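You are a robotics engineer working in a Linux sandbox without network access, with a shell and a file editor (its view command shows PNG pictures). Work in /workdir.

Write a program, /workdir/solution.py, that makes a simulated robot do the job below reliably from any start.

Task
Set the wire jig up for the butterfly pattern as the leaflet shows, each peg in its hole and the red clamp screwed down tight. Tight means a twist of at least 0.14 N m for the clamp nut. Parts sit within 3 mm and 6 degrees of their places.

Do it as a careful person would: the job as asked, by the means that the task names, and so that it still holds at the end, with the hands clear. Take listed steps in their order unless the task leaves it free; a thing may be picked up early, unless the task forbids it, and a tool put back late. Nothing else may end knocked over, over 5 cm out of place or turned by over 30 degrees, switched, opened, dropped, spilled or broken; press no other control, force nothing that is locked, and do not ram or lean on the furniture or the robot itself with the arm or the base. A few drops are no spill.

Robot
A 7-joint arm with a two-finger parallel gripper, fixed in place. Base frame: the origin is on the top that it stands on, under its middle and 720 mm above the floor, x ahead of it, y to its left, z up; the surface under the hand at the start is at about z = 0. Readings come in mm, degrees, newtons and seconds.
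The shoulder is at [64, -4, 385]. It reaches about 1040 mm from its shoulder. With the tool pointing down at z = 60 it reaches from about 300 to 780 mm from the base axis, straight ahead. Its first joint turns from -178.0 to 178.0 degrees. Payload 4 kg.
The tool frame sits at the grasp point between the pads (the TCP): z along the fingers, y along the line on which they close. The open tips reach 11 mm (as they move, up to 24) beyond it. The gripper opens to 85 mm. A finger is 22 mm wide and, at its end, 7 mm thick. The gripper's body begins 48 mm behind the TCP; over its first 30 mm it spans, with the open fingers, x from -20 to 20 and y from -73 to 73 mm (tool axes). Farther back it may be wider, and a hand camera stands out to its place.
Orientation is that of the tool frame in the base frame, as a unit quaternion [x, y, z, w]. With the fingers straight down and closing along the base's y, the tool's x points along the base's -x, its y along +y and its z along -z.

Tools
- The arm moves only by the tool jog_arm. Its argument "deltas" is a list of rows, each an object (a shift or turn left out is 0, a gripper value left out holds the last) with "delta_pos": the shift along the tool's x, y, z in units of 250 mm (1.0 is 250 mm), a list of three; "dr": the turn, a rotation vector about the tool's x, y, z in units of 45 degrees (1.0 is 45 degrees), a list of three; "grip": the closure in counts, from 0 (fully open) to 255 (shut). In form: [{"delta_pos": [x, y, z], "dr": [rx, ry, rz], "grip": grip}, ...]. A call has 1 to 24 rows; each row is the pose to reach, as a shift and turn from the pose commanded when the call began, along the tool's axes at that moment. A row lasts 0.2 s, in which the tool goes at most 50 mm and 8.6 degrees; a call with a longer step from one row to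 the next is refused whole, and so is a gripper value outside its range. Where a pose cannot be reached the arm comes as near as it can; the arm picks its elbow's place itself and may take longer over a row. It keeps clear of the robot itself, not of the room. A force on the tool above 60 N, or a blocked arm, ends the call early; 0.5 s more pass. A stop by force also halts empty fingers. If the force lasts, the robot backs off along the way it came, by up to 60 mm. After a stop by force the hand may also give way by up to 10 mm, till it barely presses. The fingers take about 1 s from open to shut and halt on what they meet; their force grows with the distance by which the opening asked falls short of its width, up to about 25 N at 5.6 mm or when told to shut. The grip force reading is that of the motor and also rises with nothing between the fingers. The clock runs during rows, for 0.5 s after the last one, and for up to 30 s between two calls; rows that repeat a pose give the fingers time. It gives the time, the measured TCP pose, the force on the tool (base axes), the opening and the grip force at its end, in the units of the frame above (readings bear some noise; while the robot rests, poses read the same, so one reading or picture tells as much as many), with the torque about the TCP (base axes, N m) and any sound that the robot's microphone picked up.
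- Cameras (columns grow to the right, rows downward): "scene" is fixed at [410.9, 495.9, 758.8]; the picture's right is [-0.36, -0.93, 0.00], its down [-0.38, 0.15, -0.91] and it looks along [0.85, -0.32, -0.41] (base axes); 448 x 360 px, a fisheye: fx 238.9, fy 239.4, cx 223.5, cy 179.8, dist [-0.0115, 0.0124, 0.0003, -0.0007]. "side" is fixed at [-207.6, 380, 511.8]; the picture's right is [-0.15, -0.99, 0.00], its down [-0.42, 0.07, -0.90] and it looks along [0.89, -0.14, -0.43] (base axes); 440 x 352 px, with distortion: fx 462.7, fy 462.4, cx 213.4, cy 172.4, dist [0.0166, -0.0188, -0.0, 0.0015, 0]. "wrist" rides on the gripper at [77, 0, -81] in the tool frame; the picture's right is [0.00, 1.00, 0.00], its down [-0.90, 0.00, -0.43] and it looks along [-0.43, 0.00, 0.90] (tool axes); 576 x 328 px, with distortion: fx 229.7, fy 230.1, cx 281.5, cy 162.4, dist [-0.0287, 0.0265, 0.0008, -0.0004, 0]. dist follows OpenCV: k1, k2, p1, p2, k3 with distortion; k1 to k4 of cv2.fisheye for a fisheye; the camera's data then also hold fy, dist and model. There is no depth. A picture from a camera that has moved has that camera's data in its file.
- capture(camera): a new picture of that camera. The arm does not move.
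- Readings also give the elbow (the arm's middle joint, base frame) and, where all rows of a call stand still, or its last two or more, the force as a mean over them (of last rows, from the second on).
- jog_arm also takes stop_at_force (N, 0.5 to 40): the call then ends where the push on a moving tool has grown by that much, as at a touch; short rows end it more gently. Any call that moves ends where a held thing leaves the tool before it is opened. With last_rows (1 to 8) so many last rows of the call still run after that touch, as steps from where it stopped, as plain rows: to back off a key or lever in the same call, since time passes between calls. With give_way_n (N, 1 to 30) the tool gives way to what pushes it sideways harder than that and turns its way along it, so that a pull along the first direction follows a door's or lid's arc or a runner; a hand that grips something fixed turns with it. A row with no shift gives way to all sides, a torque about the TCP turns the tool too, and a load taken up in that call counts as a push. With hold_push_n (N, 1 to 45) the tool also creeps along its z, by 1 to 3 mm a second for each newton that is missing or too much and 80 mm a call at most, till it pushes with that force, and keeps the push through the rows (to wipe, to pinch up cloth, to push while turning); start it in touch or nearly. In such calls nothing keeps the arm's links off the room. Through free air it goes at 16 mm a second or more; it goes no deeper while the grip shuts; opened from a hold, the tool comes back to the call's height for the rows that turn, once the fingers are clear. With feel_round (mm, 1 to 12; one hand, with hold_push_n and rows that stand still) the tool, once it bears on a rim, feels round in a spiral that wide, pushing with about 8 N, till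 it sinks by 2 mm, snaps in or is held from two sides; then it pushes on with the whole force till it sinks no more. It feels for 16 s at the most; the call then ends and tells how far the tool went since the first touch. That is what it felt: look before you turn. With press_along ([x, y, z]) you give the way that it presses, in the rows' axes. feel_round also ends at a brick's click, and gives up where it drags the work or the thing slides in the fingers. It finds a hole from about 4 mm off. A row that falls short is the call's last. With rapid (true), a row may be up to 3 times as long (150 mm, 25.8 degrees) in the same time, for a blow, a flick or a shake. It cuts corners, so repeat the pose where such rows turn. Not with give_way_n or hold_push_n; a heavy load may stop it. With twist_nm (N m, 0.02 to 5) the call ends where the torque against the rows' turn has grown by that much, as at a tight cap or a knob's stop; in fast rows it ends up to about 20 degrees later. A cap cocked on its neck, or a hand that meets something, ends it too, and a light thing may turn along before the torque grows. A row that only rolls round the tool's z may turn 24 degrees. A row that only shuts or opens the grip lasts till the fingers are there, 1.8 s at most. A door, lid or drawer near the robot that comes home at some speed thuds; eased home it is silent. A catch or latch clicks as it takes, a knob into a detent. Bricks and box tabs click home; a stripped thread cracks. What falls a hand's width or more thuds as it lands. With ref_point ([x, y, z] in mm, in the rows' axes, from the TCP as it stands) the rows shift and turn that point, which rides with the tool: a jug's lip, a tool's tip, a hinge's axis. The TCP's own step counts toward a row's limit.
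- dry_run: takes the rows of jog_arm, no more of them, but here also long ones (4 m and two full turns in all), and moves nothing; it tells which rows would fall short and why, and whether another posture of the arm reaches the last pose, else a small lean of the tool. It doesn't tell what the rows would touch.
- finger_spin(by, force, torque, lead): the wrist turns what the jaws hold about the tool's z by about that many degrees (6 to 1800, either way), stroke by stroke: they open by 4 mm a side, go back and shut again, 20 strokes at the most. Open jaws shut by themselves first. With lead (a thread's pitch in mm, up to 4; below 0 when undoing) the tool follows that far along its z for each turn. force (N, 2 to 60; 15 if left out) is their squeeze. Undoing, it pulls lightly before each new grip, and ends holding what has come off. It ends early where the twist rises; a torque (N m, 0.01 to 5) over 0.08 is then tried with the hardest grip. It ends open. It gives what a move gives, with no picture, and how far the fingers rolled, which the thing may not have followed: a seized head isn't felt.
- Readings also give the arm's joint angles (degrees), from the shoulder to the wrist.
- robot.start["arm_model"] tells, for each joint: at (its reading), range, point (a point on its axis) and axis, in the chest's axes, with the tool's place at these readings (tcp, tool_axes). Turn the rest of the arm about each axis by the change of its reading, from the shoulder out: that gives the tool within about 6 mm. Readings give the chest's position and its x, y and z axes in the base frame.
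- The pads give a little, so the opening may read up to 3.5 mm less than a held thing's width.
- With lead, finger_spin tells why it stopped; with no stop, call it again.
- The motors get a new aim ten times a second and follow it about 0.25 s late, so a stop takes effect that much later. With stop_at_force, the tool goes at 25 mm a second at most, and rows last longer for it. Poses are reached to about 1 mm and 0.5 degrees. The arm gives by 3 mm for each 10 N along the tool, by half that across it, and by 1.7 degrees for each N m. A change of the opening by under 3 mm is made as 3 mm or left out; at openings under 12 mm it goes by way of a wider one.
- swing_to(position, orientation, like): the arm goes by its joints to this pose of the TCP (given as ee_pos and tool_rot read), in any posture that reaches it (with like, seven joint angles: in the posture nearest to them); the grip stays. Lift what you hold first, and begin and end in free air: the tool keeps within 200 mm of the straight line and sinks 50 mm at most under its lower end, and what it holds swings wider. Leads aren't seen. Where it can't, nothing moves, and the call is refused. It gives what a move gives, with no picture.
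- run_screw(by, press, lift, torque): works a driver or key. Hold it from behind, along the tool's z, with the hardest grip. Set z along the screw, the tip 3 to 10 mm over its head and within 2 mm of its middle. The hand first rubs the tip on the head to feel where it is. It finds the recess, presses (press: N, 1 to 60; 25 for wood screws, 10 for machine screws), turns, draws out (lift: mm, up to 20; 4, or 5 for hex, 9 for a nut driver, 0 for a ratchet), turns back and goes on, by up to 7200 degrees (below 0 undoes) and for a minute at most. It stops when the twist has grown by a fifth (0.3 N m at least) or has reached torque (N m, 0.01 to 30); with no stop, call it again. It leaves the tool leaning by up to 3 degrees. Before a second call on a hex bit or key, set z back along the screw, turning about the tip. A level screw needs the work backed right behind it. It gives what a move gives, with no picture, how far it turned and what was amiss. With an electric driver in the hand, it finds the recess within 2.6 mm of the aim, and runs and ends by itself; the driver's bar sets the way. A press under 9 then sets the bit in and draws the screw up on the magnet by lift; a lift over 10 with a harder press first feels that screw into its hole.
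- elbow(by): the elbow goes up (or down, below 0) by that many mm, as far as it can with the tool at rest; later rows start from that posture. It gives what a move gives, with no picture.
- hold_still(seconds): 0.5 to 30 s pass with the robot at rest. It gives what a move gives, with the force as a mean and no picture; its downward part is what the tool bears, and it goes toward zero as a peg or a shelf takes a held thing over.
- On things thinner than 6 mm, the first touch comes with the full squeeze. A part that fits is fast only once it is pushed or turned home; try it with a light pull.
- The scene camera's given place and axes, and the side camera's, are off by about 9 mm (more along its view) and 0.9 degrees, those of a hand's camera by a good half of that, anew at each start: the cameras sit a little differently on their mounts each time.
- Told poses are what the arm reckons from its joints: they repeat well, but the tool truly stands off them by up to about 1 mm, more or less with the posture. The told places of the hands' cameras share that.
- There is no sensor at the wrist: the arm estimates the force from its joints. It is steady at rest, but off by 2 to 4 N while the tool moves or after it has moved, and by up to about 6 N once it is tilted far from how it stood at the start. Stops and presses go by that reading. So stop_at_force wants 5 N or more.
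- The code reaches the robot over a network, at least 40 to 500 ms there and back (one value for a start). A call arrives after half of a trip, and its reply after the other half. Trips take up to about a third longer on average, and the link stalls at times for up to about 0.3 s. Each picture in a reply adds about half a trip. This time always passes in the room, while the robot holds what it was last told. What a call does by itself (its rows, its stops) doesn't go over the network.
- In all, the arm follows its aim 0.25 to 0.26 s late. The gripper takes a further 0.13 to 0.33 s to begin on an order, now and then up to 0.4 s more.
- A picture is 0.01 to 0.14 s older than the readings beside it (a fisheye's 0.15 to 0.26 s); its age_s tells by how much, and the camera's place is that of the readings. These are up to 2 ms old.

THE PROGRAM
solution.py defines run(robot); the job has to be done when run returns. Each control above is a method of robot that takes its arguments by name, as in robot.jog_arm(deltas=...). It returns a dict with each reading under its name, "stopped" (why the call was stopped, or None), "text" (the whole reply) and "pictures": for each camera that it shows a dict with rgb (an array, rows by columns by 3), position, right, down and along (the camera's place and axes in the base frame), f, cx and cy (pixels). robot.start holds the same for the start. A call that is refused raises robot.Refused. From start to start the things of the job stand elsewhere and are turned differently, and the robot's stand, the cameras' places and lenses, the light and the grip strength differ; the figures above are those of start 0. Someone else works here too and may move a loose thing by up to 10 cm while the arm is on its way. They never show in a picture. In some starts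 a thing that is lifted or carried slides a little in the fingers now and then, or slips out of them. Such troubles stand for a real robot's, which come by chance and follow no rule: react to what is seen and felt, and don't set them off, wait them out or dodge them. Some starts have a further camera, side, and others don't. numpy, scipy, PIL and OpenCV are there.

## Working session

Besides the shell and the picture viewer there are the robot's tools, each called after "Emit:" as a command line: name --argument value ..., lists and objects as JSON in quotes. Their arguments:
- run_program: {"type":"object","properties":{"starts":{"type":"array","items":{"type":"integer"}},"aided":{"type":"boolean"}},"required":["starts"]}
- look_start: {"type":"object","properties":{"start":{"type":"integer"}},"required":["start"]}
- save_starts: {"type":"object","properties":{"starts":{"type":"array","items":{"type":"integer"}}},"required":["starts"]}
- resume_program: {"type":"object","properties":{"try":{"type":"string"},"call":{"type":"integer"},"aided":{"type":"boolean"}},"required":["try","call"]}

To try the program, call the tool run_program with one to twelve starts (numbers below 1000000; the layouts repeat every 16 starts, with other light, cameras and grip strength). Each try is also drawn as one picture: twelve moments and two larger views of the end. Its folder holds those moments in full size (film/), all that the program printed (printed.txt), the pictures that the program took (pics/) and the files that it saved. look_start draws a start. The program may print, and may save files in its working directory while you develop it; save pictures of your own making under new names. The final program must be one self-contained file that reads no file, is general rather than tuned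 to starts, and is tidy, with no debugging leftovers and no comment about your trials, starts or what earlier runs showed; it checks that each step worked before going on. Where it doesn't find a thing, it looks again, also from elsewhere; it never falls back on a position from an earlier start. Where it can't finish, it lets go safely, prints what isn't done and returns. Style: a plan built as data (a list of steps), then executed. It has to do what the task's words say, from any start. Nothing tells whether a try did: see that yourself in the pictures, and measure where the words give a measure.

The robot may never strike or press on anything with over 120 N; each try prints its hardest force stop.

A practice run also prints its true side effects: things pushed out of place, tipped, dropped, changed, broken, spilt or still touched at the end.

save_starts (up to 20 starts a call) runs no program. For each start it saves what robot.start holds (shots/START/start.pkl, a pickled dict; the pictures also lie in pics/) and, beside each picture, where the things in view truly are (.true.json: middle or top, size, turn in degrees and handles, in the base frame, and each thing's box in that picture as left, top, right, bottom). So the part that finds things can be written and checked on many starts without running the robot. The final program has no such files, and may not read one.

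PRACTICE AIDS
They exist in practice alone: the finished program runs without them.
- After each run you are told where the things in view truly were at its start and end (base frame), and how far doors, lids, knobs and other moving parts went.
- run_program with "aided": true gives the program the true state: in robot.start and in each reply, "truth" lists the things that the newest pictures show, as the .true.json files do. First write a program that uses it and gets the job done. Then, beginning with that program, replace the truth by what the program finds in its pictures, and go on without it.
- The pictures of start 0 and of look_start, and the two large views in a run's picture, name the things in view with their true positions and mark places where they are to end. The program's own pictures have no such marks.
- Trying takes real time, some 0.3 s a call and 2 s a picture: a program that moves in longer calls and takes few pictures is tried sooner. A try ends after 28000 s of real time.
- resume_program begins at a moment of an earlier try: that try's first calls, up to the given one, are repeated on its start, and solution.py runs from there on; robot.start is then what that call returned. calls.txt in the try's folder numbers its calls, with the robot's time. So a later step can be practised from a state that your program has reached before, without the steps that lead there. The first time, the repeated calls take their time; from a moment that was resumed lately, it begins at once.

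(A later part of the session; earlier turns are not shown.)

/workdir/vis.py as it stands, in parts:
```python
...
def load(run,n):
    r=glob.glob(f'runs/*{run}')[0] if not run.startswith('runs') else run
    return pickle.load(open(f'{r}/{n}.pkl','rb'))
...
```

```bash
cd /workdir; ls; ls runs; cat base.py; cat exp6.py; cat t2.py; cat vis.py
```

```text
base.py
exp1.py
exp2.py
exp3.py
exp4.py
exp5.py
exp6.py
pics
runs
shots
solution.py
start0
t1.py
t2.py
t3.py
view
vis.py
002_start1
003_start0
004_start0
005_start0
006_start0
007_start0
008_start0
009_start1
009_start13
009_start2
009_start5
import numpy as np, cv2, pickle
from scipy.spatial.transform import Rotation as Rot

def tool_down(yaw, tilt=0.0):
    R0 = np.diag([-1.0, 1.0, -1.0])
    return Rot.from_euler('z', yaw, degrees=True).as_matrix() @ R0 @ Rot.from_euler('y', tilt, degrees=True).as_matrix()

class Arm:
    def __init__(s, robot):
        s.r = robot; s.last = robot.start
        s.p = np.array(robot.start['ee_pos'], float); s.R = Rot.from_quat(robot.start['tool_rot']).as_matrix()
        s.n = 0; s.log=[]
    def row(s, p, R, grip=None):
        d = {'delta_pos': (s.R.T @ (p - s.p) / 250).tolist(), 'dr': (Rot.from_matrix(s.R.T @ R).as_rotvec(degrees=True) / 45).tolist()}
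        if grip is not None: d['grip'] = int(grip)
        return d
    def go(s, p=None, R=None, grip=None, step=40, hold=1, **kw):
        p = s.p if p is None else np.array(p, float); R = s.R if R is None else R
        rv = Rot.from_matrix(s.R.T @ R).as_rotvec(degrees=True)
        n = int(max(1, np.ceil(np.linalg.norm(p - s.p) / step), np.ceil(np.linalg.norm(rv) / 8)))
        poses = [(s.p + (p - s.p) * i / n, s.R @ Rot.from_rotvec(rv * i / n, degrees=True).as_matrix()) for i in range(1, n + 1)] + [(p, R)] * hold
        while poses:
            ch, poses = poses[:20], poses[20:]
            s.last = s.r.jog_arm(deltas=[s.row(a, b, grip) for a, b in ch], **kw)
            s.p, s.R = ch[-1]
            if s.last['stopped']:
                print('STOPPED', s.last['stopped'][:110 if 'as was asked' not in s.last['stopped'] else 18]); s.sync(); break
        return s.last
    def sync(s):
        s.p = np.array(s.last['ee_pos'], float); s.R = Rot.from_quat(s.last['tool_rot']).as_matrix()
    def snap(s, name, cam='wrist'):
        r = s.r.capture(camera=cam)
        d = dict(r); d['state'] = {k: v for k, v in s.last.items() if k != 'pictures'}
        pickle.dump(d, open(name + '.pkl', 'wb'))
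        return r
    def say(s, tag=''):
        l = s.last
        print(tag, 't', l['clock'], 'cmd', np.round(s.p, 1), 'pos', l['ee_pos'], 'F', l['ft_force'], 'T', l['torque'], 'w', l['grip_width'], l['gripper_force'], 'j', l.get('joint angles'), l['stopped'])
def G(w): return int(np.clip(round(np.interp(w, [0, 8, 17.8, 28, 38.1, 52.1, 85], [255, 230, 200, 170, 140, 100, 0])), 0, 255))
def truth(r, near, d=30):
    for t in r.get('truth', []):
        if np.hypot(t['centre'][0]-near[0], t['centre'][1]-near[1]) < d and 'jig' not in t['name']: print('   TRUE', t['name'], t['centre'], t['yaw'], t['tilt'], t['foot_top_z'])
def things(r): return [t for t in r.get('truth', [])]
def inhand(a, tag):
    l = a.last; R = Rot.from_quat(l['tool_rot']).as_matrix(); p = np.array(l['ee_pos'])
    T = [t for t in things(l) if 'jig' not in t['name']]
    if not T: print(tag, 'no truth'); return
    t = min(T, key=lambda t: np.linalg.norm(np.array(t['centre']) - p - R @ [0, 0, 24]))
    print(f"  {tag:6s} t{l['clock']:.0f} pos {l['ee_pos']} w {l['grip_width']} gf {l['gripper_force']} | {t['name']} {np.round(R.T @ (np.array(t['centre']) - p), 1)} yaw {t['yaw']} tilt {t['tilt']}", {k: v for k, v in l.items() if 'sound' in k or 'heard' in k})
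def stance(P):
    r = np.hypot(P[0] - 60, P[1]); yaw = np.degrees(np.arctan2(P[1], P[0] - 60)) - 180
    return yaw, float(np.degrees(np.arcsin(np.clip((r - 700) / 310, 0, 1))))
def look(a, at, yaw, tilt, dist, name):
    R = tool_down(yaw, tilt)
    cam = np.array(at, float) - dist * (R @ np.array([-0.43, 0, 0.9]) - 0.15 * R @ np.array([-0.9, 0, -0.43]))
    a.go(cam - R @ np.array([77, 0, -81]), R, hold=2); return a.snap(name)
def run(robot):
    a = Arm(robot)
    known = {}
    def note(r):
        for t in things(r):
            if 'jig' in t['name']:
                if t['name'] in known and (np.linalg.norm(np.subtract(known[t['name']]['centre'], t['centre'])) > 0.5): print('MOVED', known[t['name']], t)
                known[t['name']] = t
    note(robot.start)
    nut = [t for t in things(robot.start) if 'nut' in t['name']][0]['centre']
    C = np.array([nut[0] + 200, nut[1] + 91, 40.0])
    a.go([*a.p[:2], 390]); a.go([450, 130, 390]); a.snap('s0')
    sg = -1 if a.last['joint angles'][6] > 0 else 1
    a.go(R=tool_down(90 * sg)); a.go(R=tool_down(180 * sg)); a.say('turned'); a.snap('s1')
    for i, (y, t, d) in enumerate([(-180, 10, 260), (-95, 0, 200), (-180, 28, 200), (-265, 10, 200), (-180, -15, 200)]):
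        note(look(a, C, y, t, d, f'c{i}'))
    a.say('cal')
    F = lambda sx, sy: np.array([C[0] + sx, C[1] + sy])
    pegs = [((171,-19),28,(-60,-30)), ((-229,-19),28,(60,-30)), ((229,-19),18,(0,-10)), ((-171,-19),18,(0,30)), ((171,39),18,(40,50)), ((-229,39),18,(-40,50)),
            ((229,39),12,(20,-50)), ((-171,39),12,(-20,-50)), ((171,97),12,(40,10)), ((-229,97),12,(-40,10)), ((229,97),12,(80,10)), ((-171,97),12,(-80,10))]
    jobs = [(F(*s), w, F(*d), 48.5, 18) for s, w, d in pegs] + [(F(200,-91), 18.1, F(0,81), 35.5, 19.5), (F(-200,-91), 22, F(0,81), 35, 19.5)]
    Z = np.array([0, 0, 1.0])
    for i, (s, w, d, gz, deep) in enumerate(jobs):
        print('JOB', i, s, w, d)
        yaw, lean = stance(s)
        if i >= 12: yaw, lean = -180, 0
        R = tool_down(yaw, lean); g = np.array([*s, gz]) - R[:, 2] * deep
        a.go(g + 48 * Z, R, grip=G(w + 16), hold=2); r = a.snap(f'a{i}'); note(r)
        near = [t for t in things(r) if 'jig' not in t['name'] and np.hypot(*(t['centre'][:2] - s)) < 3]
        if not near:
            print('NOT THERE', [(t['name'], t['centre'], t['yaw'], t['tilt']) for t in things(r)]); continue
        a.go(g, hold=2); a.go(grip=255, hold=0); inhand(a, 'shut')
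        r = a.go(g + 16 * Z, step=6, hold=0); inhand(a, 'pull')
        if not r['stopped']: r = a.go(g + 48 * Z, hold=0); inhand(a, 'up')
        R2 = tool_down(stance(d)[0] if i < 12 else -180, lean)
        dz = 2 if i < 12 else 11 if i == 12 else 28
        e = np.array([*d, gz + dz]) - R2[:, 2] * deep
        if not r['stopped']: r = a.go([*e[:2], g[2] + 52], R2, hold=0); inhand(a, 'carry')
        if not r['stopped']: r = a.go(e + (17 if i < 12 else 26 if i == 12 else 10) * Z, hold=2); inhand(a, 'over')
        if r['stopped']:
            print(r['text']); robot.hold_still(seconds=1.5); a.go([*a.p[:2], 200], grip=0); r = a.snap(f'lost{i}'); print([(t['name'], t['centre'], t['yaw'], t['tilt']) for t in things(r)]); continue
        r = a.snap(f'e{i}'); note(r)
        a.go(e - 4 * Z, step=3, stop_at_force=7, hold=0); inhand(a, 'in')
        if a.p[2] > e[2] + 2.5:
            r = a.go(hold=2, hold_push_n=10, feel_round=4, press_along=(a.R.T @ -Z).tolist()); a.sync(); inhand(a, 'felt'); print('   ', r.get('the tool went since the first touch'))
        a.go(grip=G(w + 12), hold=0)
        a.go([*a.p[:2], 116], hold=1); r = a.snap(f'h{i}')
        truth(r, d, 8)
    look(a, C, -180, 10, 260, 'end')
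from vis import *
from scipy.optimize import least_squares
from scipy.spatial.transform import Rotation as Rot
np.set_printoptions(suppress=True,linewidth=200)
for s in range(0):
    d=pickle.load(open(f'shots/{s}/start.pkl','rb')); p=d['pictures']['wrist']; am=d['arm_model']
    Rc=np.array([p['right'],p['down'],p['along']]).T; Rt=Rot.from_quat(d['tool_rot']).as_matrix()
    print(s,(Rt.T@(p['position']-d['ee_pos'])).round(2),(Rt.T@Rc)[:,2].round(4),p['f'],p['cx'],p['cy'],p['dist'], (np.array(am['tcp'])+d['chest position']-d['ee_pos']).round(1), d['joint angles'])
def K(p): return np.array([[p['f'],0,p['cx']],[0,p['fy'],p['cy']],[0,0,1]])
obs=[]
for n in [f'c{i}' for i in range(10)]+['closed','g0']:
    d=load('004_start0',n); p=d['pictures']['wrist']; st_=d['state']
    g=cv2.cvtColor(p['rgb'],cv2.COLOR_RGB2GRAY).astype('f4')
    bg=cv2.morphologyEx(cv2.GaussianBlur(g,(0,0),0.8),cv2.MORPH_CLOSE,np.ones((19,19)))
    r=1-g/bg
    k,lab,st,c=cv2.connectedComponentsWithStats(((r>0.5)&(bg>70)).astype('u1'))
    pts=[]
    yy,xx=np.mgrid[:g.shape[0],:g.shape[1]]
    for i in range(1,k):
        if 4<=st[i,4]<220 and 0.5<st[i,2]/st[i,3]<2:
            m=cv2.dilate((lab==i).astype('u1'),np.ones((3,3)))>0
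            w=np.clip(r,0,0.7)*m
            pts.append([(w*xx).sum()/w.sum(),(w*yy).sum()/w.sum(),st[i,4]])
    pts=np.array(pts)
    u=cv2.undistortPoints(pts[:,None,:2].copy(),K(p),p['dist'])[:,0]
    Rc=np.array([p['right'],p['down'],p['along']]).T
    dd=np.c_[u,np.ones(len(u))]@Rc.T
    X=p['position']+dd*((48-p['position'][2])/dd[:,2])[:,None]
    ij=np.round((X[:,:2]-[534+(10 if n=="c5" else 0),111])/20)
    ok=(abs(ij[:,0])<=4)&(ij[:,1]>=0)&(ij[:,1]<=5)
    obj=np.c_[ij[ok,0]*20,(ij[ok,1]-2.5)*20,0*ij[ok,0]]; px=pts[ok,:2].copy(); ar=pts[ok,2]
    def f(x):
        return (cv2.projectPoints(obj,x[:3],x[3:],K(p),p['dist'])[0][:,0]-px).ravel()
    x=np.r_[cv2.Rodrigues(Rc.T)[0][:,0],Rc.T@([534,161,48]-p['position'])]
    x=least_squares(f,x,loss='cauchy',f_scale=1).x
    inl=np.hypot(*f(x).reshape(-1,2).T)<0.5; obj=obj[inl];px=px[inl]; ar=ar[inl]
    x=least_squares(f,x).x
    Rp=cv2.Rodrigues(x[:3])[0]; Xc=obj@Rp.T+x[3:]; area=ar*Xc[:,2]**3/p['f']**2/abs(Xc@Rp[:,2])
    print(n,len(px),'pnp',np.std(f(x)).round(3), (p['position']+Rc@x[3:]).round(2), Rot.from_matrix(Rc@Rp).as_rotvec(degrees=True).round(2),'dia',np.median(2*np.sqrt(area/np.pi)).round(2))
    obs.append((p,Rc,Rp,x[3:]))
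for free in (0,1):
  def res(x):
    out=[]
    for p,Rc,Rp,t in obs:
        Rc2=Rc@Rot.from_rotvec(x[3:6],degrees=True).as_matrix(); c=p['position']+Rc@x[:3]
        out.append(np.r_[c+Rc2@t*(1+free*x[12])-x[6:9], 3*(Rot.from_matrix(Rc2@Rp)*Rot.from_rotvec(x[9:12],degrees=True).inv()).as_rotvec(degrees=True)])
    return np.concatenate(out)
  s=least_squares(res,np.r_[np.zeros(6),534,163,40,0,0,0,0]); print(s.x.round(3)); print(res(s.x).reshape(-1,6).round(2))
import pickle,cv2,numpy as np,sys,glob
def load(run,n):
    r=glob.glob(f'runs/*{run}')[0] if not run.startswith('runs') else run
    return pickle.load(open(f'{r}/{n}.pkl','rb'))
def sheet(ims,cols,out,labels=None):
    h=max(i.shape[0] for i in ims); w=max(i.shape[1] for i in ims)
    ims=[np.ascontiguousarray(np.pad(i,((0,h-i.shape[0]),(0,w-i.shape[1]),(0,0)))) for i in ims]
    if labels:
        for i,l in zip(ims,labels): cv2.putText(i,str(l),(3,15),0,0.5,(255,0,255),1)
    while len(ims)%cols: ims.append(ims[0]*0)
    cv2.imwrite(out,np.vstack([np.hstack(ims[i:i+cols]) for i in range(0,len(ims),cols)])[:,:,::-1])
if __name__=='__main__':
    run,cols,k=sys.argv[1],int(sys.argv[2]),float(sys.argv[3]); crop=eval(sys.argv[4]); names=sys.argv[5:]
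    ims=[]
    for n in names:
        im=list(load(run,n)['pictures'].values())[0]['rgb']
        if crop: im=im[crop[1]:crop[3],crop[0]:crop[2]]
        ims.append(cv2.resize(im,None,fx=k,fy=k,interpolation=cv2.INTER_CUBIC))
    sheet(ims,cols,'view/v.png',names)
```

View /workdir/start0/pics/000_scene.png

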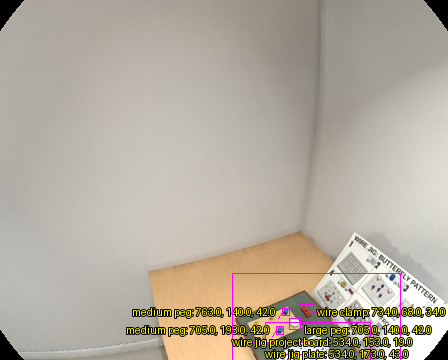

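```bash
cd /workdir; python3 vis.py 009_start2 3 1.0 None s0 s1 c0 c1 c2 c3 c4 a0 e0 a1 h1 end; ls runs/009_start2 runs/009_start1
```

```text
runs/009_start1:
a0.pkl
a1.pkl
a10.pkl
a11.pkl
a12.pkl
a13.pkl
a2.pkl
a3.pkl
a4.pkl
a5.pkl
a6.pkl
a7.pkl
a8.pkl
a9.pkl
c0.pkl
c1.pkl
c2.pkl
c3.pkl
c4.pkl
calls.txt
e0.pkl
e1.pkl
e10.pkl
e11.pkl
e2.pkl
e3.pkl
e4.pkl
e5.pkl
e6.pkl
e7.pkl
e8.pkl
e9.pkl
end.pkl
film
film.png
h0.pkl
h1.pkl
h10.pkl
h11.pkl
h2.pkl
h3.pkl
h4.pkl
h5.pkl
h6.pkl
h7.pkl
h8.pkl
h9.pkl
lost12.pkl
lost13.pkl
pics
printed.txt
s0.pkl
s1.pkl
solution.py

runs/009_start2:
a0.pkl
a1.pkl
a10.pkl
a11.pkl
a12.pkl
a13.pkl
a2.pkl
a3.pkl
a4.pkl
a5.pkl
a6.pkl
a7.pkl
a8.pkl
a9.pkl
c0.pkl
c1.pkl
c2.pkl
c3.pkl
c4.pkl
calls.txt
e0.pkl
e1.pkl
e10.pkl
e11.pkl
e12.pkl
e13.pkl
e2.pkl
e3.pkl
e4.pkl
e5.pkl
e6.pkl
e7.pkl
e8.pkl
e9.pkl
end.pkl
film
film.png
h0.pkl
h1.pkl
h10.pkl
h11.pkl
h12.pkl
h13.pkl
h2.pkl
h3.pkl
h4.pkl
h5.pkl
h6.pkl
h7.pkl
h8.pkl
h9.pkl
pics
printed.txt
s0.pkl
s1.pkl
solution.py
```

View /workdir/view/v.png

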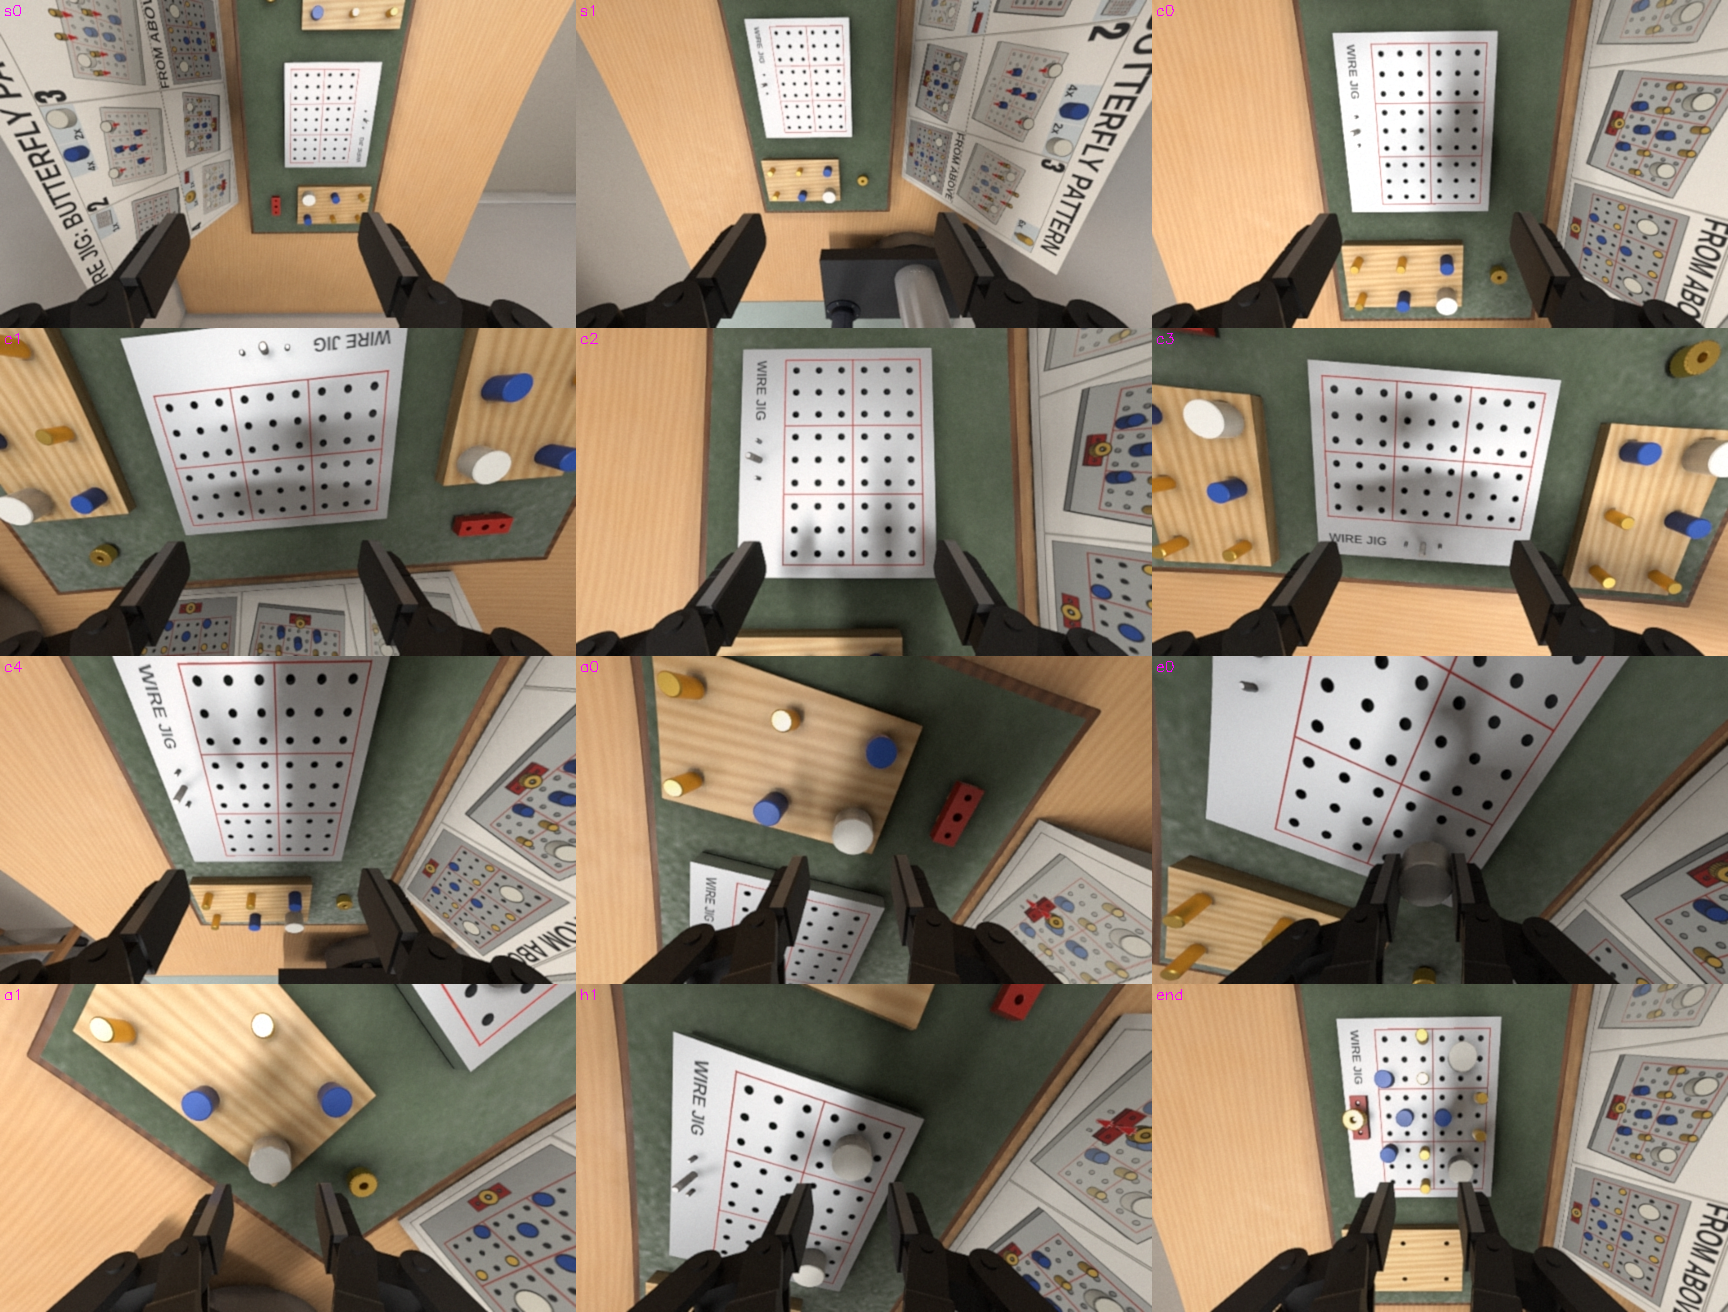

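```bash
cd /workdir; grep -n -A9 "JOB 12" runs/009_start1/printed.txt | cut -c1-420; echo; grep -E "JOB|shut|carry|over " runs/009_start13/printed.txt | cut -c1-130 | awk '{printf "%s\n",$0}' | sed -E 's/pos \[[^]]*\]//; s/gf [0-9.]+//' | head -60; python3 -c "
import pickle
d=pickle.load(open('shots/0/start.pkl','rb')); print(d['arm_model']); print([k for k in d])"
```

```text
133:JOB 12 [684.  68.] 18.1 [484. 240.]
134-  shut   t302 pos [684.6, 68.2, 55.7] w 18.0 gf 30.6 | wire clamp [-0.6  0.2 21.7] yaw 180.0 tilt 0 {}
135-  pull   t303 pos [684.5, 68.5, 71.7] w 18.0 gf 30.9 | wire clamp [-0.5  0.5 21.7] yaw 180.0 tilt 0 {}
136-STOPPED stopped in row 1: the held thing left the tool; the commanded pose is now the measured one
137-  up     t304 pos [684.5, 68.3, 103.9] w 0.0 gf 24.8 | wire clamp [ 3.5  1.3 69.9] yaw -150.0 tilt 0 {}
138-clock: 304.3
139-ee_pos: [684.5, 68.3, 103.9]
140-tool_rot: [1.0, 0.0, 0.0, 0.0]
141-ft_force: [0.4, 1.7, 0.4]
142-torque: [-0.31, 0.16, -0.04]

JOB 0 [705. 140.] 28 [474. 129.]
  shut   t36  w 27.7  | large peg [ 0.2  0.3 24.5] yaw -180.0 tilt 0 {}
  carry  t41  w 27.7  | large peg [-0.1 -0.5 24.5] yaw -175.0 tilt 0 {}
  over   t42  w 27.7  | large peg [ 0.3  0.5 24.2] yaw -175.0 tilt 0 {}
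JOB 1 [305. 140.] 28 [594. 129.]
  shut   t55  w 27.7  | large peg [-0.4  0.8 24.6] yaw -180.0 tilt 0 {}
  carry  t61  w 27.7  | large peg [-0.1  0.7 24.5] yaw 164.0 tilt 0 {}
  over   t62  w 27.7  | large peg [-0.5 -0.1 24.8] yaw 164.0 tilt 0 {}
JOB 2 [763. 140.] 18 [534. 149.]
  shut   t75  w 17.9  | medium peg [ 0.2 -0.4 24. ] yaw -180.0 tilt 0 {}
  carry  t82  w 17.9  | medium peg [ 0.7 -0.1 24.3] yaw -174.0 tilt 0 {}
  over   t83  w 17.9  | medium peg [ 0.  -0.  23.9] yaw -174.0 tilt 0 {}
JOB 3 [363. 140.] 18 [534. 189.]
  shut   t96  w 17.6  | medium peg [-0.  -0.3 24.3] yaw 180.0 tilt 0 {}
  carry  t101  w 17.6  | medium peg [ 0.2  0.6 24.8] yaw 177.0 tilt 0 {}
  over   t102  w 17.6  | medium peg [ 0.2  0.4 24.3] yaw 177.0 tilt 0 {}
JOB 4 [705. 198.] 18 [574. 209.]
  shut   t116  w 17.9  | medium peg [ 0.7 -0.5 24.7] yaw -180.0 tilt 0 {}
  carry  t121  w 17.9  | medium peg [ 0.4 -0.1 24.3] yaw -175.0 tilt 0 {}
  over   t123  w 17.9  | medium peg [ 0.8 -0.  24.2] yaw -175.0 tilt 0 {}
JOB 5 [305. 198.] 18 [494. 209.]
  shut   t154  w 17.9  | medium peg [ 9.1  0.5 21.6] yaw -180.0 tilt 0 {}
  carry  t159  w 17.6  | medium peg [ 9.1 -0.4 21.2] yaw 159.0 tilt 0 {}
  over   t161  w 17.6  | medium peg [ 9.1  0.4 22.1] yaw 159.0 tilt 0 {}
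JOB 6 [763. 198.] 12 [554. 109.]
  shut   t181  w 12.0  | small peg [-0.8  0.2 24.2] yaw -180.0 tilt 0 {}
  carry  t186  w 12.0  | small peg [-0.4  0.3 24.3] yaw 177.0 tilt 0 {}
  over   t187  w 12.0  | small peg [-1.4  0.1 24.6] yaw 177.0 tilt 0 {}
JOB 7 [363. 198.] 12 [514. 109.]
  shut   t206  w 12.0  | small peg [-0.5  0.1 24.4] yaw -180.0 tilt 0 {}
  carry  t210  w 12.0  | small peg [ 0.6  0.1 24.7] yaw 161.0 tilt 0 {}
  over   t212  w 12.0  | small peg [-0.1 -0.5 24.2] yaw 161.0 tilt 0 {}
JOB 8 [705. 256.] 12 [574. 169.]
  shut   t230  w 12.0  | small peg [-0.2 -0.3 24.9] yaw 180.0 tilt 0 {}
  carry  t235  w 12.0  | small peg [-0.9  0.  29.4] yaw 171.0 tilt 1 {}
  over   t237  w 12.0  | small peg [-0.4  0.6 29. ] yaw 171.0 tilt 1 {}
JOB 9 [305. 256.] 12 [494. 169.]
  shut   t258  w 12.0  | small peg [ 0.9  0.1 24.4] yaw 180.0 tilt 0 {}
  carry  t263  w 12.0  | small peg [ 1.1 -0.  24. ] yaw 155.0 tilt 0 {}
  over   t264  w 12.0  | small peg [ 0.3  0.3 24.1] yaw 155.0 tilt 0 {}
JOB 10 [763. 256.] 12 [614. 169.]
  shut   t281  w 12.0  | small peg [-0.9  0.1 25. ] yaw 180.0 tilt 0 {}
  carry  t286  w 12.0  | small peg [-0.4 -0.1 24.6] yaw 177.0 tilt 0 {}
  over   t287  w 12.0  | small peg [-1.   0.2 24.4] yaw 177.0 tilt 0 {}
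JOB 11 [363. 256.] 12 [454. 169.]
  shut   t306  w 12.0  | small peg [ 0.1 -0.5 24.4] yaw -180.0 tilt 0 {}
  carry  t310  w 12.0  | small peg [-0.3 -0.1 26.9] yaw 160.0 tilt 0 {}
  over   t312  w 12.0  | small peg [ 0.6  0.2 26.1] yaw 160.0 tilt 0 {}
JOB 12 [734.  68.] 18.1 [534. 240.]
  shut   t330  w 17.9  | wire clamp [ 0.1 -0.4 20.8] yaw -180.0 tilt 0 {}
  carry  t334  w 17.9  | wire clamp [ 0.1 -0.1 20.1] yaw 180.0 tilt 0 {}
  over   t336  w 17.9  | wire clamp [ 0.2 -0.5 20.1] yaw -180.0 tilt 0 {}
JOB 13 [334.  68.] 22 [534. 240.]
  shut   t356  w 22.1  | clamp nut [ 0.6  0.4 20.1] yaw -180.0 tilt 0 {}
  carry  t360  w 22.1  | clamp nut [ 1.1 -0.4 19.9] yaw -180.0 tilt 0 {}
  over   t362  w 22.1  | clamp nut [ 0.5  0.  20.2] yaw 180.0 tilt 0 {}
{'at': [46.33, 30.52, -8.42, 80.92, 4.51, 68.74, 124.8], 'range': [[-175.0, 175.0], [-126.0, 126.0], [-175.0, 175.0], [2.0, 145.0], [-175.0, 175.0], [-117.0, 117.0], [-175.0, 175.0]], 'point': [[60.0, 0.0, -128.3], [63.9, -3.7, 0.0], [142.3, 69.2, 181.3], [210.9, 150.2, 363.0], [316.6, 313.8, 288.4], [372.8, 395.0, 250.2], [372.8, 395.6, 82.8]], 'axis': [[0.0, 0.0, 1.0], [-0.7233, 0.6905, 0.0], [-0.3507, -0.3673, -0.8615], [-0.8026, 0.5918, 0.0744], [-0.5318, -0.7665, 0.3602], [-0.8214, 0.5703, 0.001], [-0.0007, -0.0026, 1.0]], 'slides': [False, False, False, False, False, False, False], 'tcp': [372.9, 396.0, -59.3], 'tool_axes': [[-1.0, -0.0005, -0.0007], [-0.0005, 1.0, 0.0026], [0.0007, 0.0026, -1.0]]}
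['stopped', 'text', 'clock', 'ee_pos', 'tool_rot', 'ft_force', 'torque', 'grip_width', 'gripper_force', 'joint angles', 'elbow', 'chest position', 'chest axes', 'pictures', 'arm_model']
```

```bash
cd /workdir; ls runs/009_start2/film; python3 - <<'E'
import json,glob
for s in range(16):
    T={}
    for f in glob.glob(f'shots/{s}/pics/*.true.json'):
        j=json.load(open(f)); j=j if isinstance(j,list) else j.get('things',j)
        for t in j: T[(t['name'],tuple(t['centre']))]=t
    print(s,[ (k[0][-7:],k[1],T[k]['size']) for k in T if 'peg' not in k[0] and 'clamp' not in k[0]])
E
```

```text
00_0s.png
01_19s.png
02_37s.png
03_68s.png
04_87s.png
05_120s.png
06_156s.png
07_187s.png
08_223s.png
09_264s.png
10_312s.png
11_356s.png
0 [('g plate', (534.0, 173.0, 43.0), [200.0, 168.0, 37.0]), ('t board', (534.0, 153.0, 19.0), [590.0, 300.0, 38.0])]
1 [('leaflet', (495.0, -117.0, 133.0), [420.0, 193.0, 265.0]), ('g plate', (484.0, 173.0, 43.0), [200.0, 168.0, 37.0])]
2 [('leaflet', (484.0, -69.0, 133.0), [420.0, 193.0, 265.0]), ('t board', (484.0, 203.0, 19.0), [590.0, 300.0, 38.0])]
3 [('g plate', (484.0, 273.0, 43.0), [200.0, 168.0, 37.0]), ('t board', (484.0, 253.0, 19.0), [590.0, 300.0, 38.0])]
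4 [('g plate', (534.0, 173.0, 43.0), [200.0, 168.0, 37.0]), ('t board', (534.0, 153.0, 19.0), [590.0, 300.0, 38.0])]
5 [('leaflet', (569.0, -61.0, 133.0), [420.0, 193.0, 265.0]), ('g plate', (534.0, 223.0, 43.0), [200.0, 168.0, 37.0])]
6 [('leaflet', (547.0, -115.0, 133.0), [420.0, 193.0, 265.0]), ('g plate', (534.0, 173.0, 43.0), [200.0, 168.0, 37.0])]
7 [('g plate', (534.0, 123.0, 43.0), [200.0, 168.0, 37.0]), ('t board', (534.0, 103.0, 19.0), [590.0, 300.0, 38.0])]
8 [('leaflet', (534.0, -122.0, 133.0), [420.0, 193.0, 265.0])]
9 [('g plate', (534.0, 173.0, 43.0), [200.0, 168.0, 37.0]), ('t board', (534.0, 153.0, 19.0), [590.0, 300.0, 38.0])]
10 []
11 [('leaflet', (534.0, -122.0, 133.0), [420.0, 193.0, 265.0])]
12 [('g plate', (534.0, 173.0, 43.0), [200.0, 168.0, 37.0]), ('t board', (534.0, 153.0, 19.0), [590.0, 300.0, 38.0])]
13 [('g plate', (534.0, 173.0, 43.0), [200.0, 168.0, 37.0]), ('t board', (534.0, 153.0, 19.0), [590.0, 300.0, 38.0])]
14 [('g plate', (534.0, 173.0, 43.0), [200.0, 168.0, 37.0]), ('t board', (534.0, 153.0, 19.0), [590.0, 300.0, 38.0])]
15 [('g plate', (534.0, 173.0, 43.0), [200.0, 168.0, 37.0]), ('t board', (534.0, 153.0, 19.0), [590.0, 300.0, 38.0])]
```

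```bash
cd /workdir; python3 - <<'E'
import pickle,numpy as np
from scipy.spatial.transform import Rotation as Rot
np.set_printoptions(suppress=True,linewidth=200)
for s in range(0,16,2):
    d=pickle.load(open(f'shots/{s}/start.pkl','rb')); p=d['pictures']['wrist']
    Rc=np.array([p['right'],p['down'],p['along']]).T; Rt=Rot.from_quat(d['tool_rot']).as_matrix()
    print(s,(Rt.T@(p['position']-d['ee_pos'])).round(2),(Rt.T@Rc)[:,2].round(4),d['ee_pos'],d['joint angles'],list(d['pictures']))
print({k:v for k,v in p.items() if k!='rgb'})
for n in 's0 s1 c0 c1 c2 c3 c4 a0 e0 a2 e2'.split():
    d=pickle.load(open(f'runs/009_start2/{n}.pkl','rb')); p=d['pictures']['wrist']; st=d['state']
    Rc=np.array([p['right'],p['down'],p['along']]).T; Rt=Rot.from_quat(st['tool_rot']).as_matrix()
    print(n,(Rt.T@(p['position']-st['ee_pos'])).round(2),(Rt.T@Rc)[:,2].round(4),(Rt.T@Rc)[:,0].round(4),st['joint angles'],st['elbow'])
print([k for k in d]); print(d['text'][:600]); print(d['truth'][0])
E
```

```text
0 [ 76.5    0.16 -81.8 ] [-0.4303 -0.0003  0.9027] [373.1, 396.1, 325.6] [46.3, 30.5, -8.4, 80.9, 4.5, 68.7, 124.8] ['scene', 'wrist', 'side']
2 [ 77.4   0.7 -81.8] [-0.4284 -0.0011  0.9036] [554.1, -120.5, 272.1] [12.8, 39.2, 45.6, 86.5, -29.4, 66.9, -141.9] ['scene', 'wrist', 'side']
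4 [ 77.    1.  -81.9] [-0.4301 -0.0013  0.9028] [421.5, 198.7, 338.3] [0.5, 22.7, -39.2, 96.9, 15.4, 65.9, 136.1] ['scene', 'wrist', 'side']
6 [ 76.74  -1.04 -81.99] [-0.4317  0.0002  0.902 ] [504.2, -61.3, 294.1] [26.5, 32.1, 53.1, 96.9, -27.8, 65.3, -145.3] ['scene', 'wrist', 'side']
8 [ 76.96   0.76 -81.84] [-0.4309 -0.0018  0.9024] [340.1, -159.3, 361.9] [-12.9, 4.9, 18.5, 110.3, -1.7, 65.2, -147.9] ['scene', 'wrist', 'side']
10 [ 76.5  -0.3 -82. ] [-0.4293  0.0009  0.9031] [243.3, 359.0, 352.1] [59.5, 16.1, -4.2, 97.9, 1.3, 66.0, 115.9] ['scene', 'wrist', 'side']
12 [ 76.6   0.7 -81.8] [-0.4301 -0.0005  0.9028] [497.0, 303.2, 325.3] [27.8, 34.5, -12.1, 74.4, 7.2, 71.8, 139.9] ['scene', 'wrist', 'side']
14 [ 77.7   0.  -82. ] [-0.431  -0.0011  0.9023] [437.8, 322.3, 303.5] [33.9, 30.9, -10.2, 84.8, 5.8, 64.8, 134.8] ['scene', 'wrist', 'side']
{'position': array([360.1, 322.3, 385.5]), 'right': array([ 0.0019,  1.    , -0.0004]), 'down': array([ 0.9023, -0.0015,  0.431 ]), 'along': array([ 0.431 , -0.0011, -0.9023]), 'f': 229.7, 'cx': 281.5, 'cy': 162.4, 'fy': 230.1, 'dist': array([-0.0287,  0.0265,  0.0008, -0.0004,  0.    ]), 'model': 'radial', 'age_s': 0.044}
s0 [ 77.1    0.84 -81.7 ] [-0.4287  0.0001  0.9034] [ 0.0002  1.     -0.    ] [63.7, 23.1, 65.4, 93.2, -21.4, 77.6, -175.4] [144.0, 149.0, 770.1]
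s1 [ 76.53  -0.32 -81.8 ] [-0.4324 -0.0006  0.9017] [-0.0006  1.      0.0005] [38.8, 15.7, 26.9, 92.5, -7.1, 73.5, -10.9] [155.1, 67.9, 789.0]
c0 [ 76.73  -0.46 -81.66] [-0.4319  0.0003  0.9019] [0.001  1.     0.0001] [46.7, 29.2, 21.3, 112.6, -10.5, 31.6, -20.2] [205.9, 147.1, 750.9]
c1 [ 77.35  -0.63 -82.18] [-0.4309 -0.0014  0.9024] [0.0011 1.     0.0022] [19.1, 40.1, -7.6, 102.1, 7.9, 38.1, 53.8] [317.0, 82.9, 706.8]
c2 [ 76.82  -0.47 -81.96] [-0.4324  0.0028  0.9017] [ 0.0005  1.     -0.003 ] [55.1, 38.5, 14.5, 135.8, -37.7, -17.2, -6.7] [215.0, 213.0, 713.1]
c3 [ 76.38   0.48 -82.19] [-0.4289  0.0023  0.9034] [ 0.0016  0.9999 -0.0018] [71.2, 62.8, 67.6, 93.5, -51.6, 65.9, -77.8] [189.9, 354.0, 572.1]
c4 [ 76.48  -0.66 -81.78] [-0.4313  0.0017  0.9023] [ 0.0004  1.     -0.0018] [43.9, 54.8, 41.4, 82.8, -38.1, 72.6, 6.3] [314.1, 235.0, 624.1]
a0 [ 76.46  -0.81 -82.02] [-0.4316  0.0011  0.9021] [ 0.0008  1.     -0.0008] [34.5, 63.6, 38.9, 65.3, -39.2, 63.3, 23.1] [376.0, 209.0, 568.1]
e0 [ 77.05  -0.78 -81.9 ] [-0.4323  0.0012  0.9017] [ 0.0003  0.9999 -0.0012] [46.4, 46.8, 29.5, 115.6, -46.2, 29.8, 43.0] [278.1, 219.0, 671.0]
a2 [ 76.77  -0.8  -82.31] [-0.4305  0.0012  0.9025] [ 0.0009  1.     -0.0008] [26.9, 70.1, 34.6, 45.4, -34.4, 72.0, 14.5] [416.8, 173.8, 525.0]
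e2 [ 76.85  -0.31 -81.68] [-0.4324  0.0005  0.9017] [ 0.0005  1.     -0.0003] [43.1, 50.4, 28.5, 103.2, -38.8, 36.4, 34.2] [301.7, 218.9, 651.0]
['stopped', 'text', 'taken', 'truth', 'pictures', 'state']
taken
{'name': 'large peg', 'centre': [424.0, 178.0, 44.0], 'size': [28.0, 28.0, 32.0], 'yaw': -171.0, 'tilt': 0, 'foot_top_z': [28.0, 60.0]}
```

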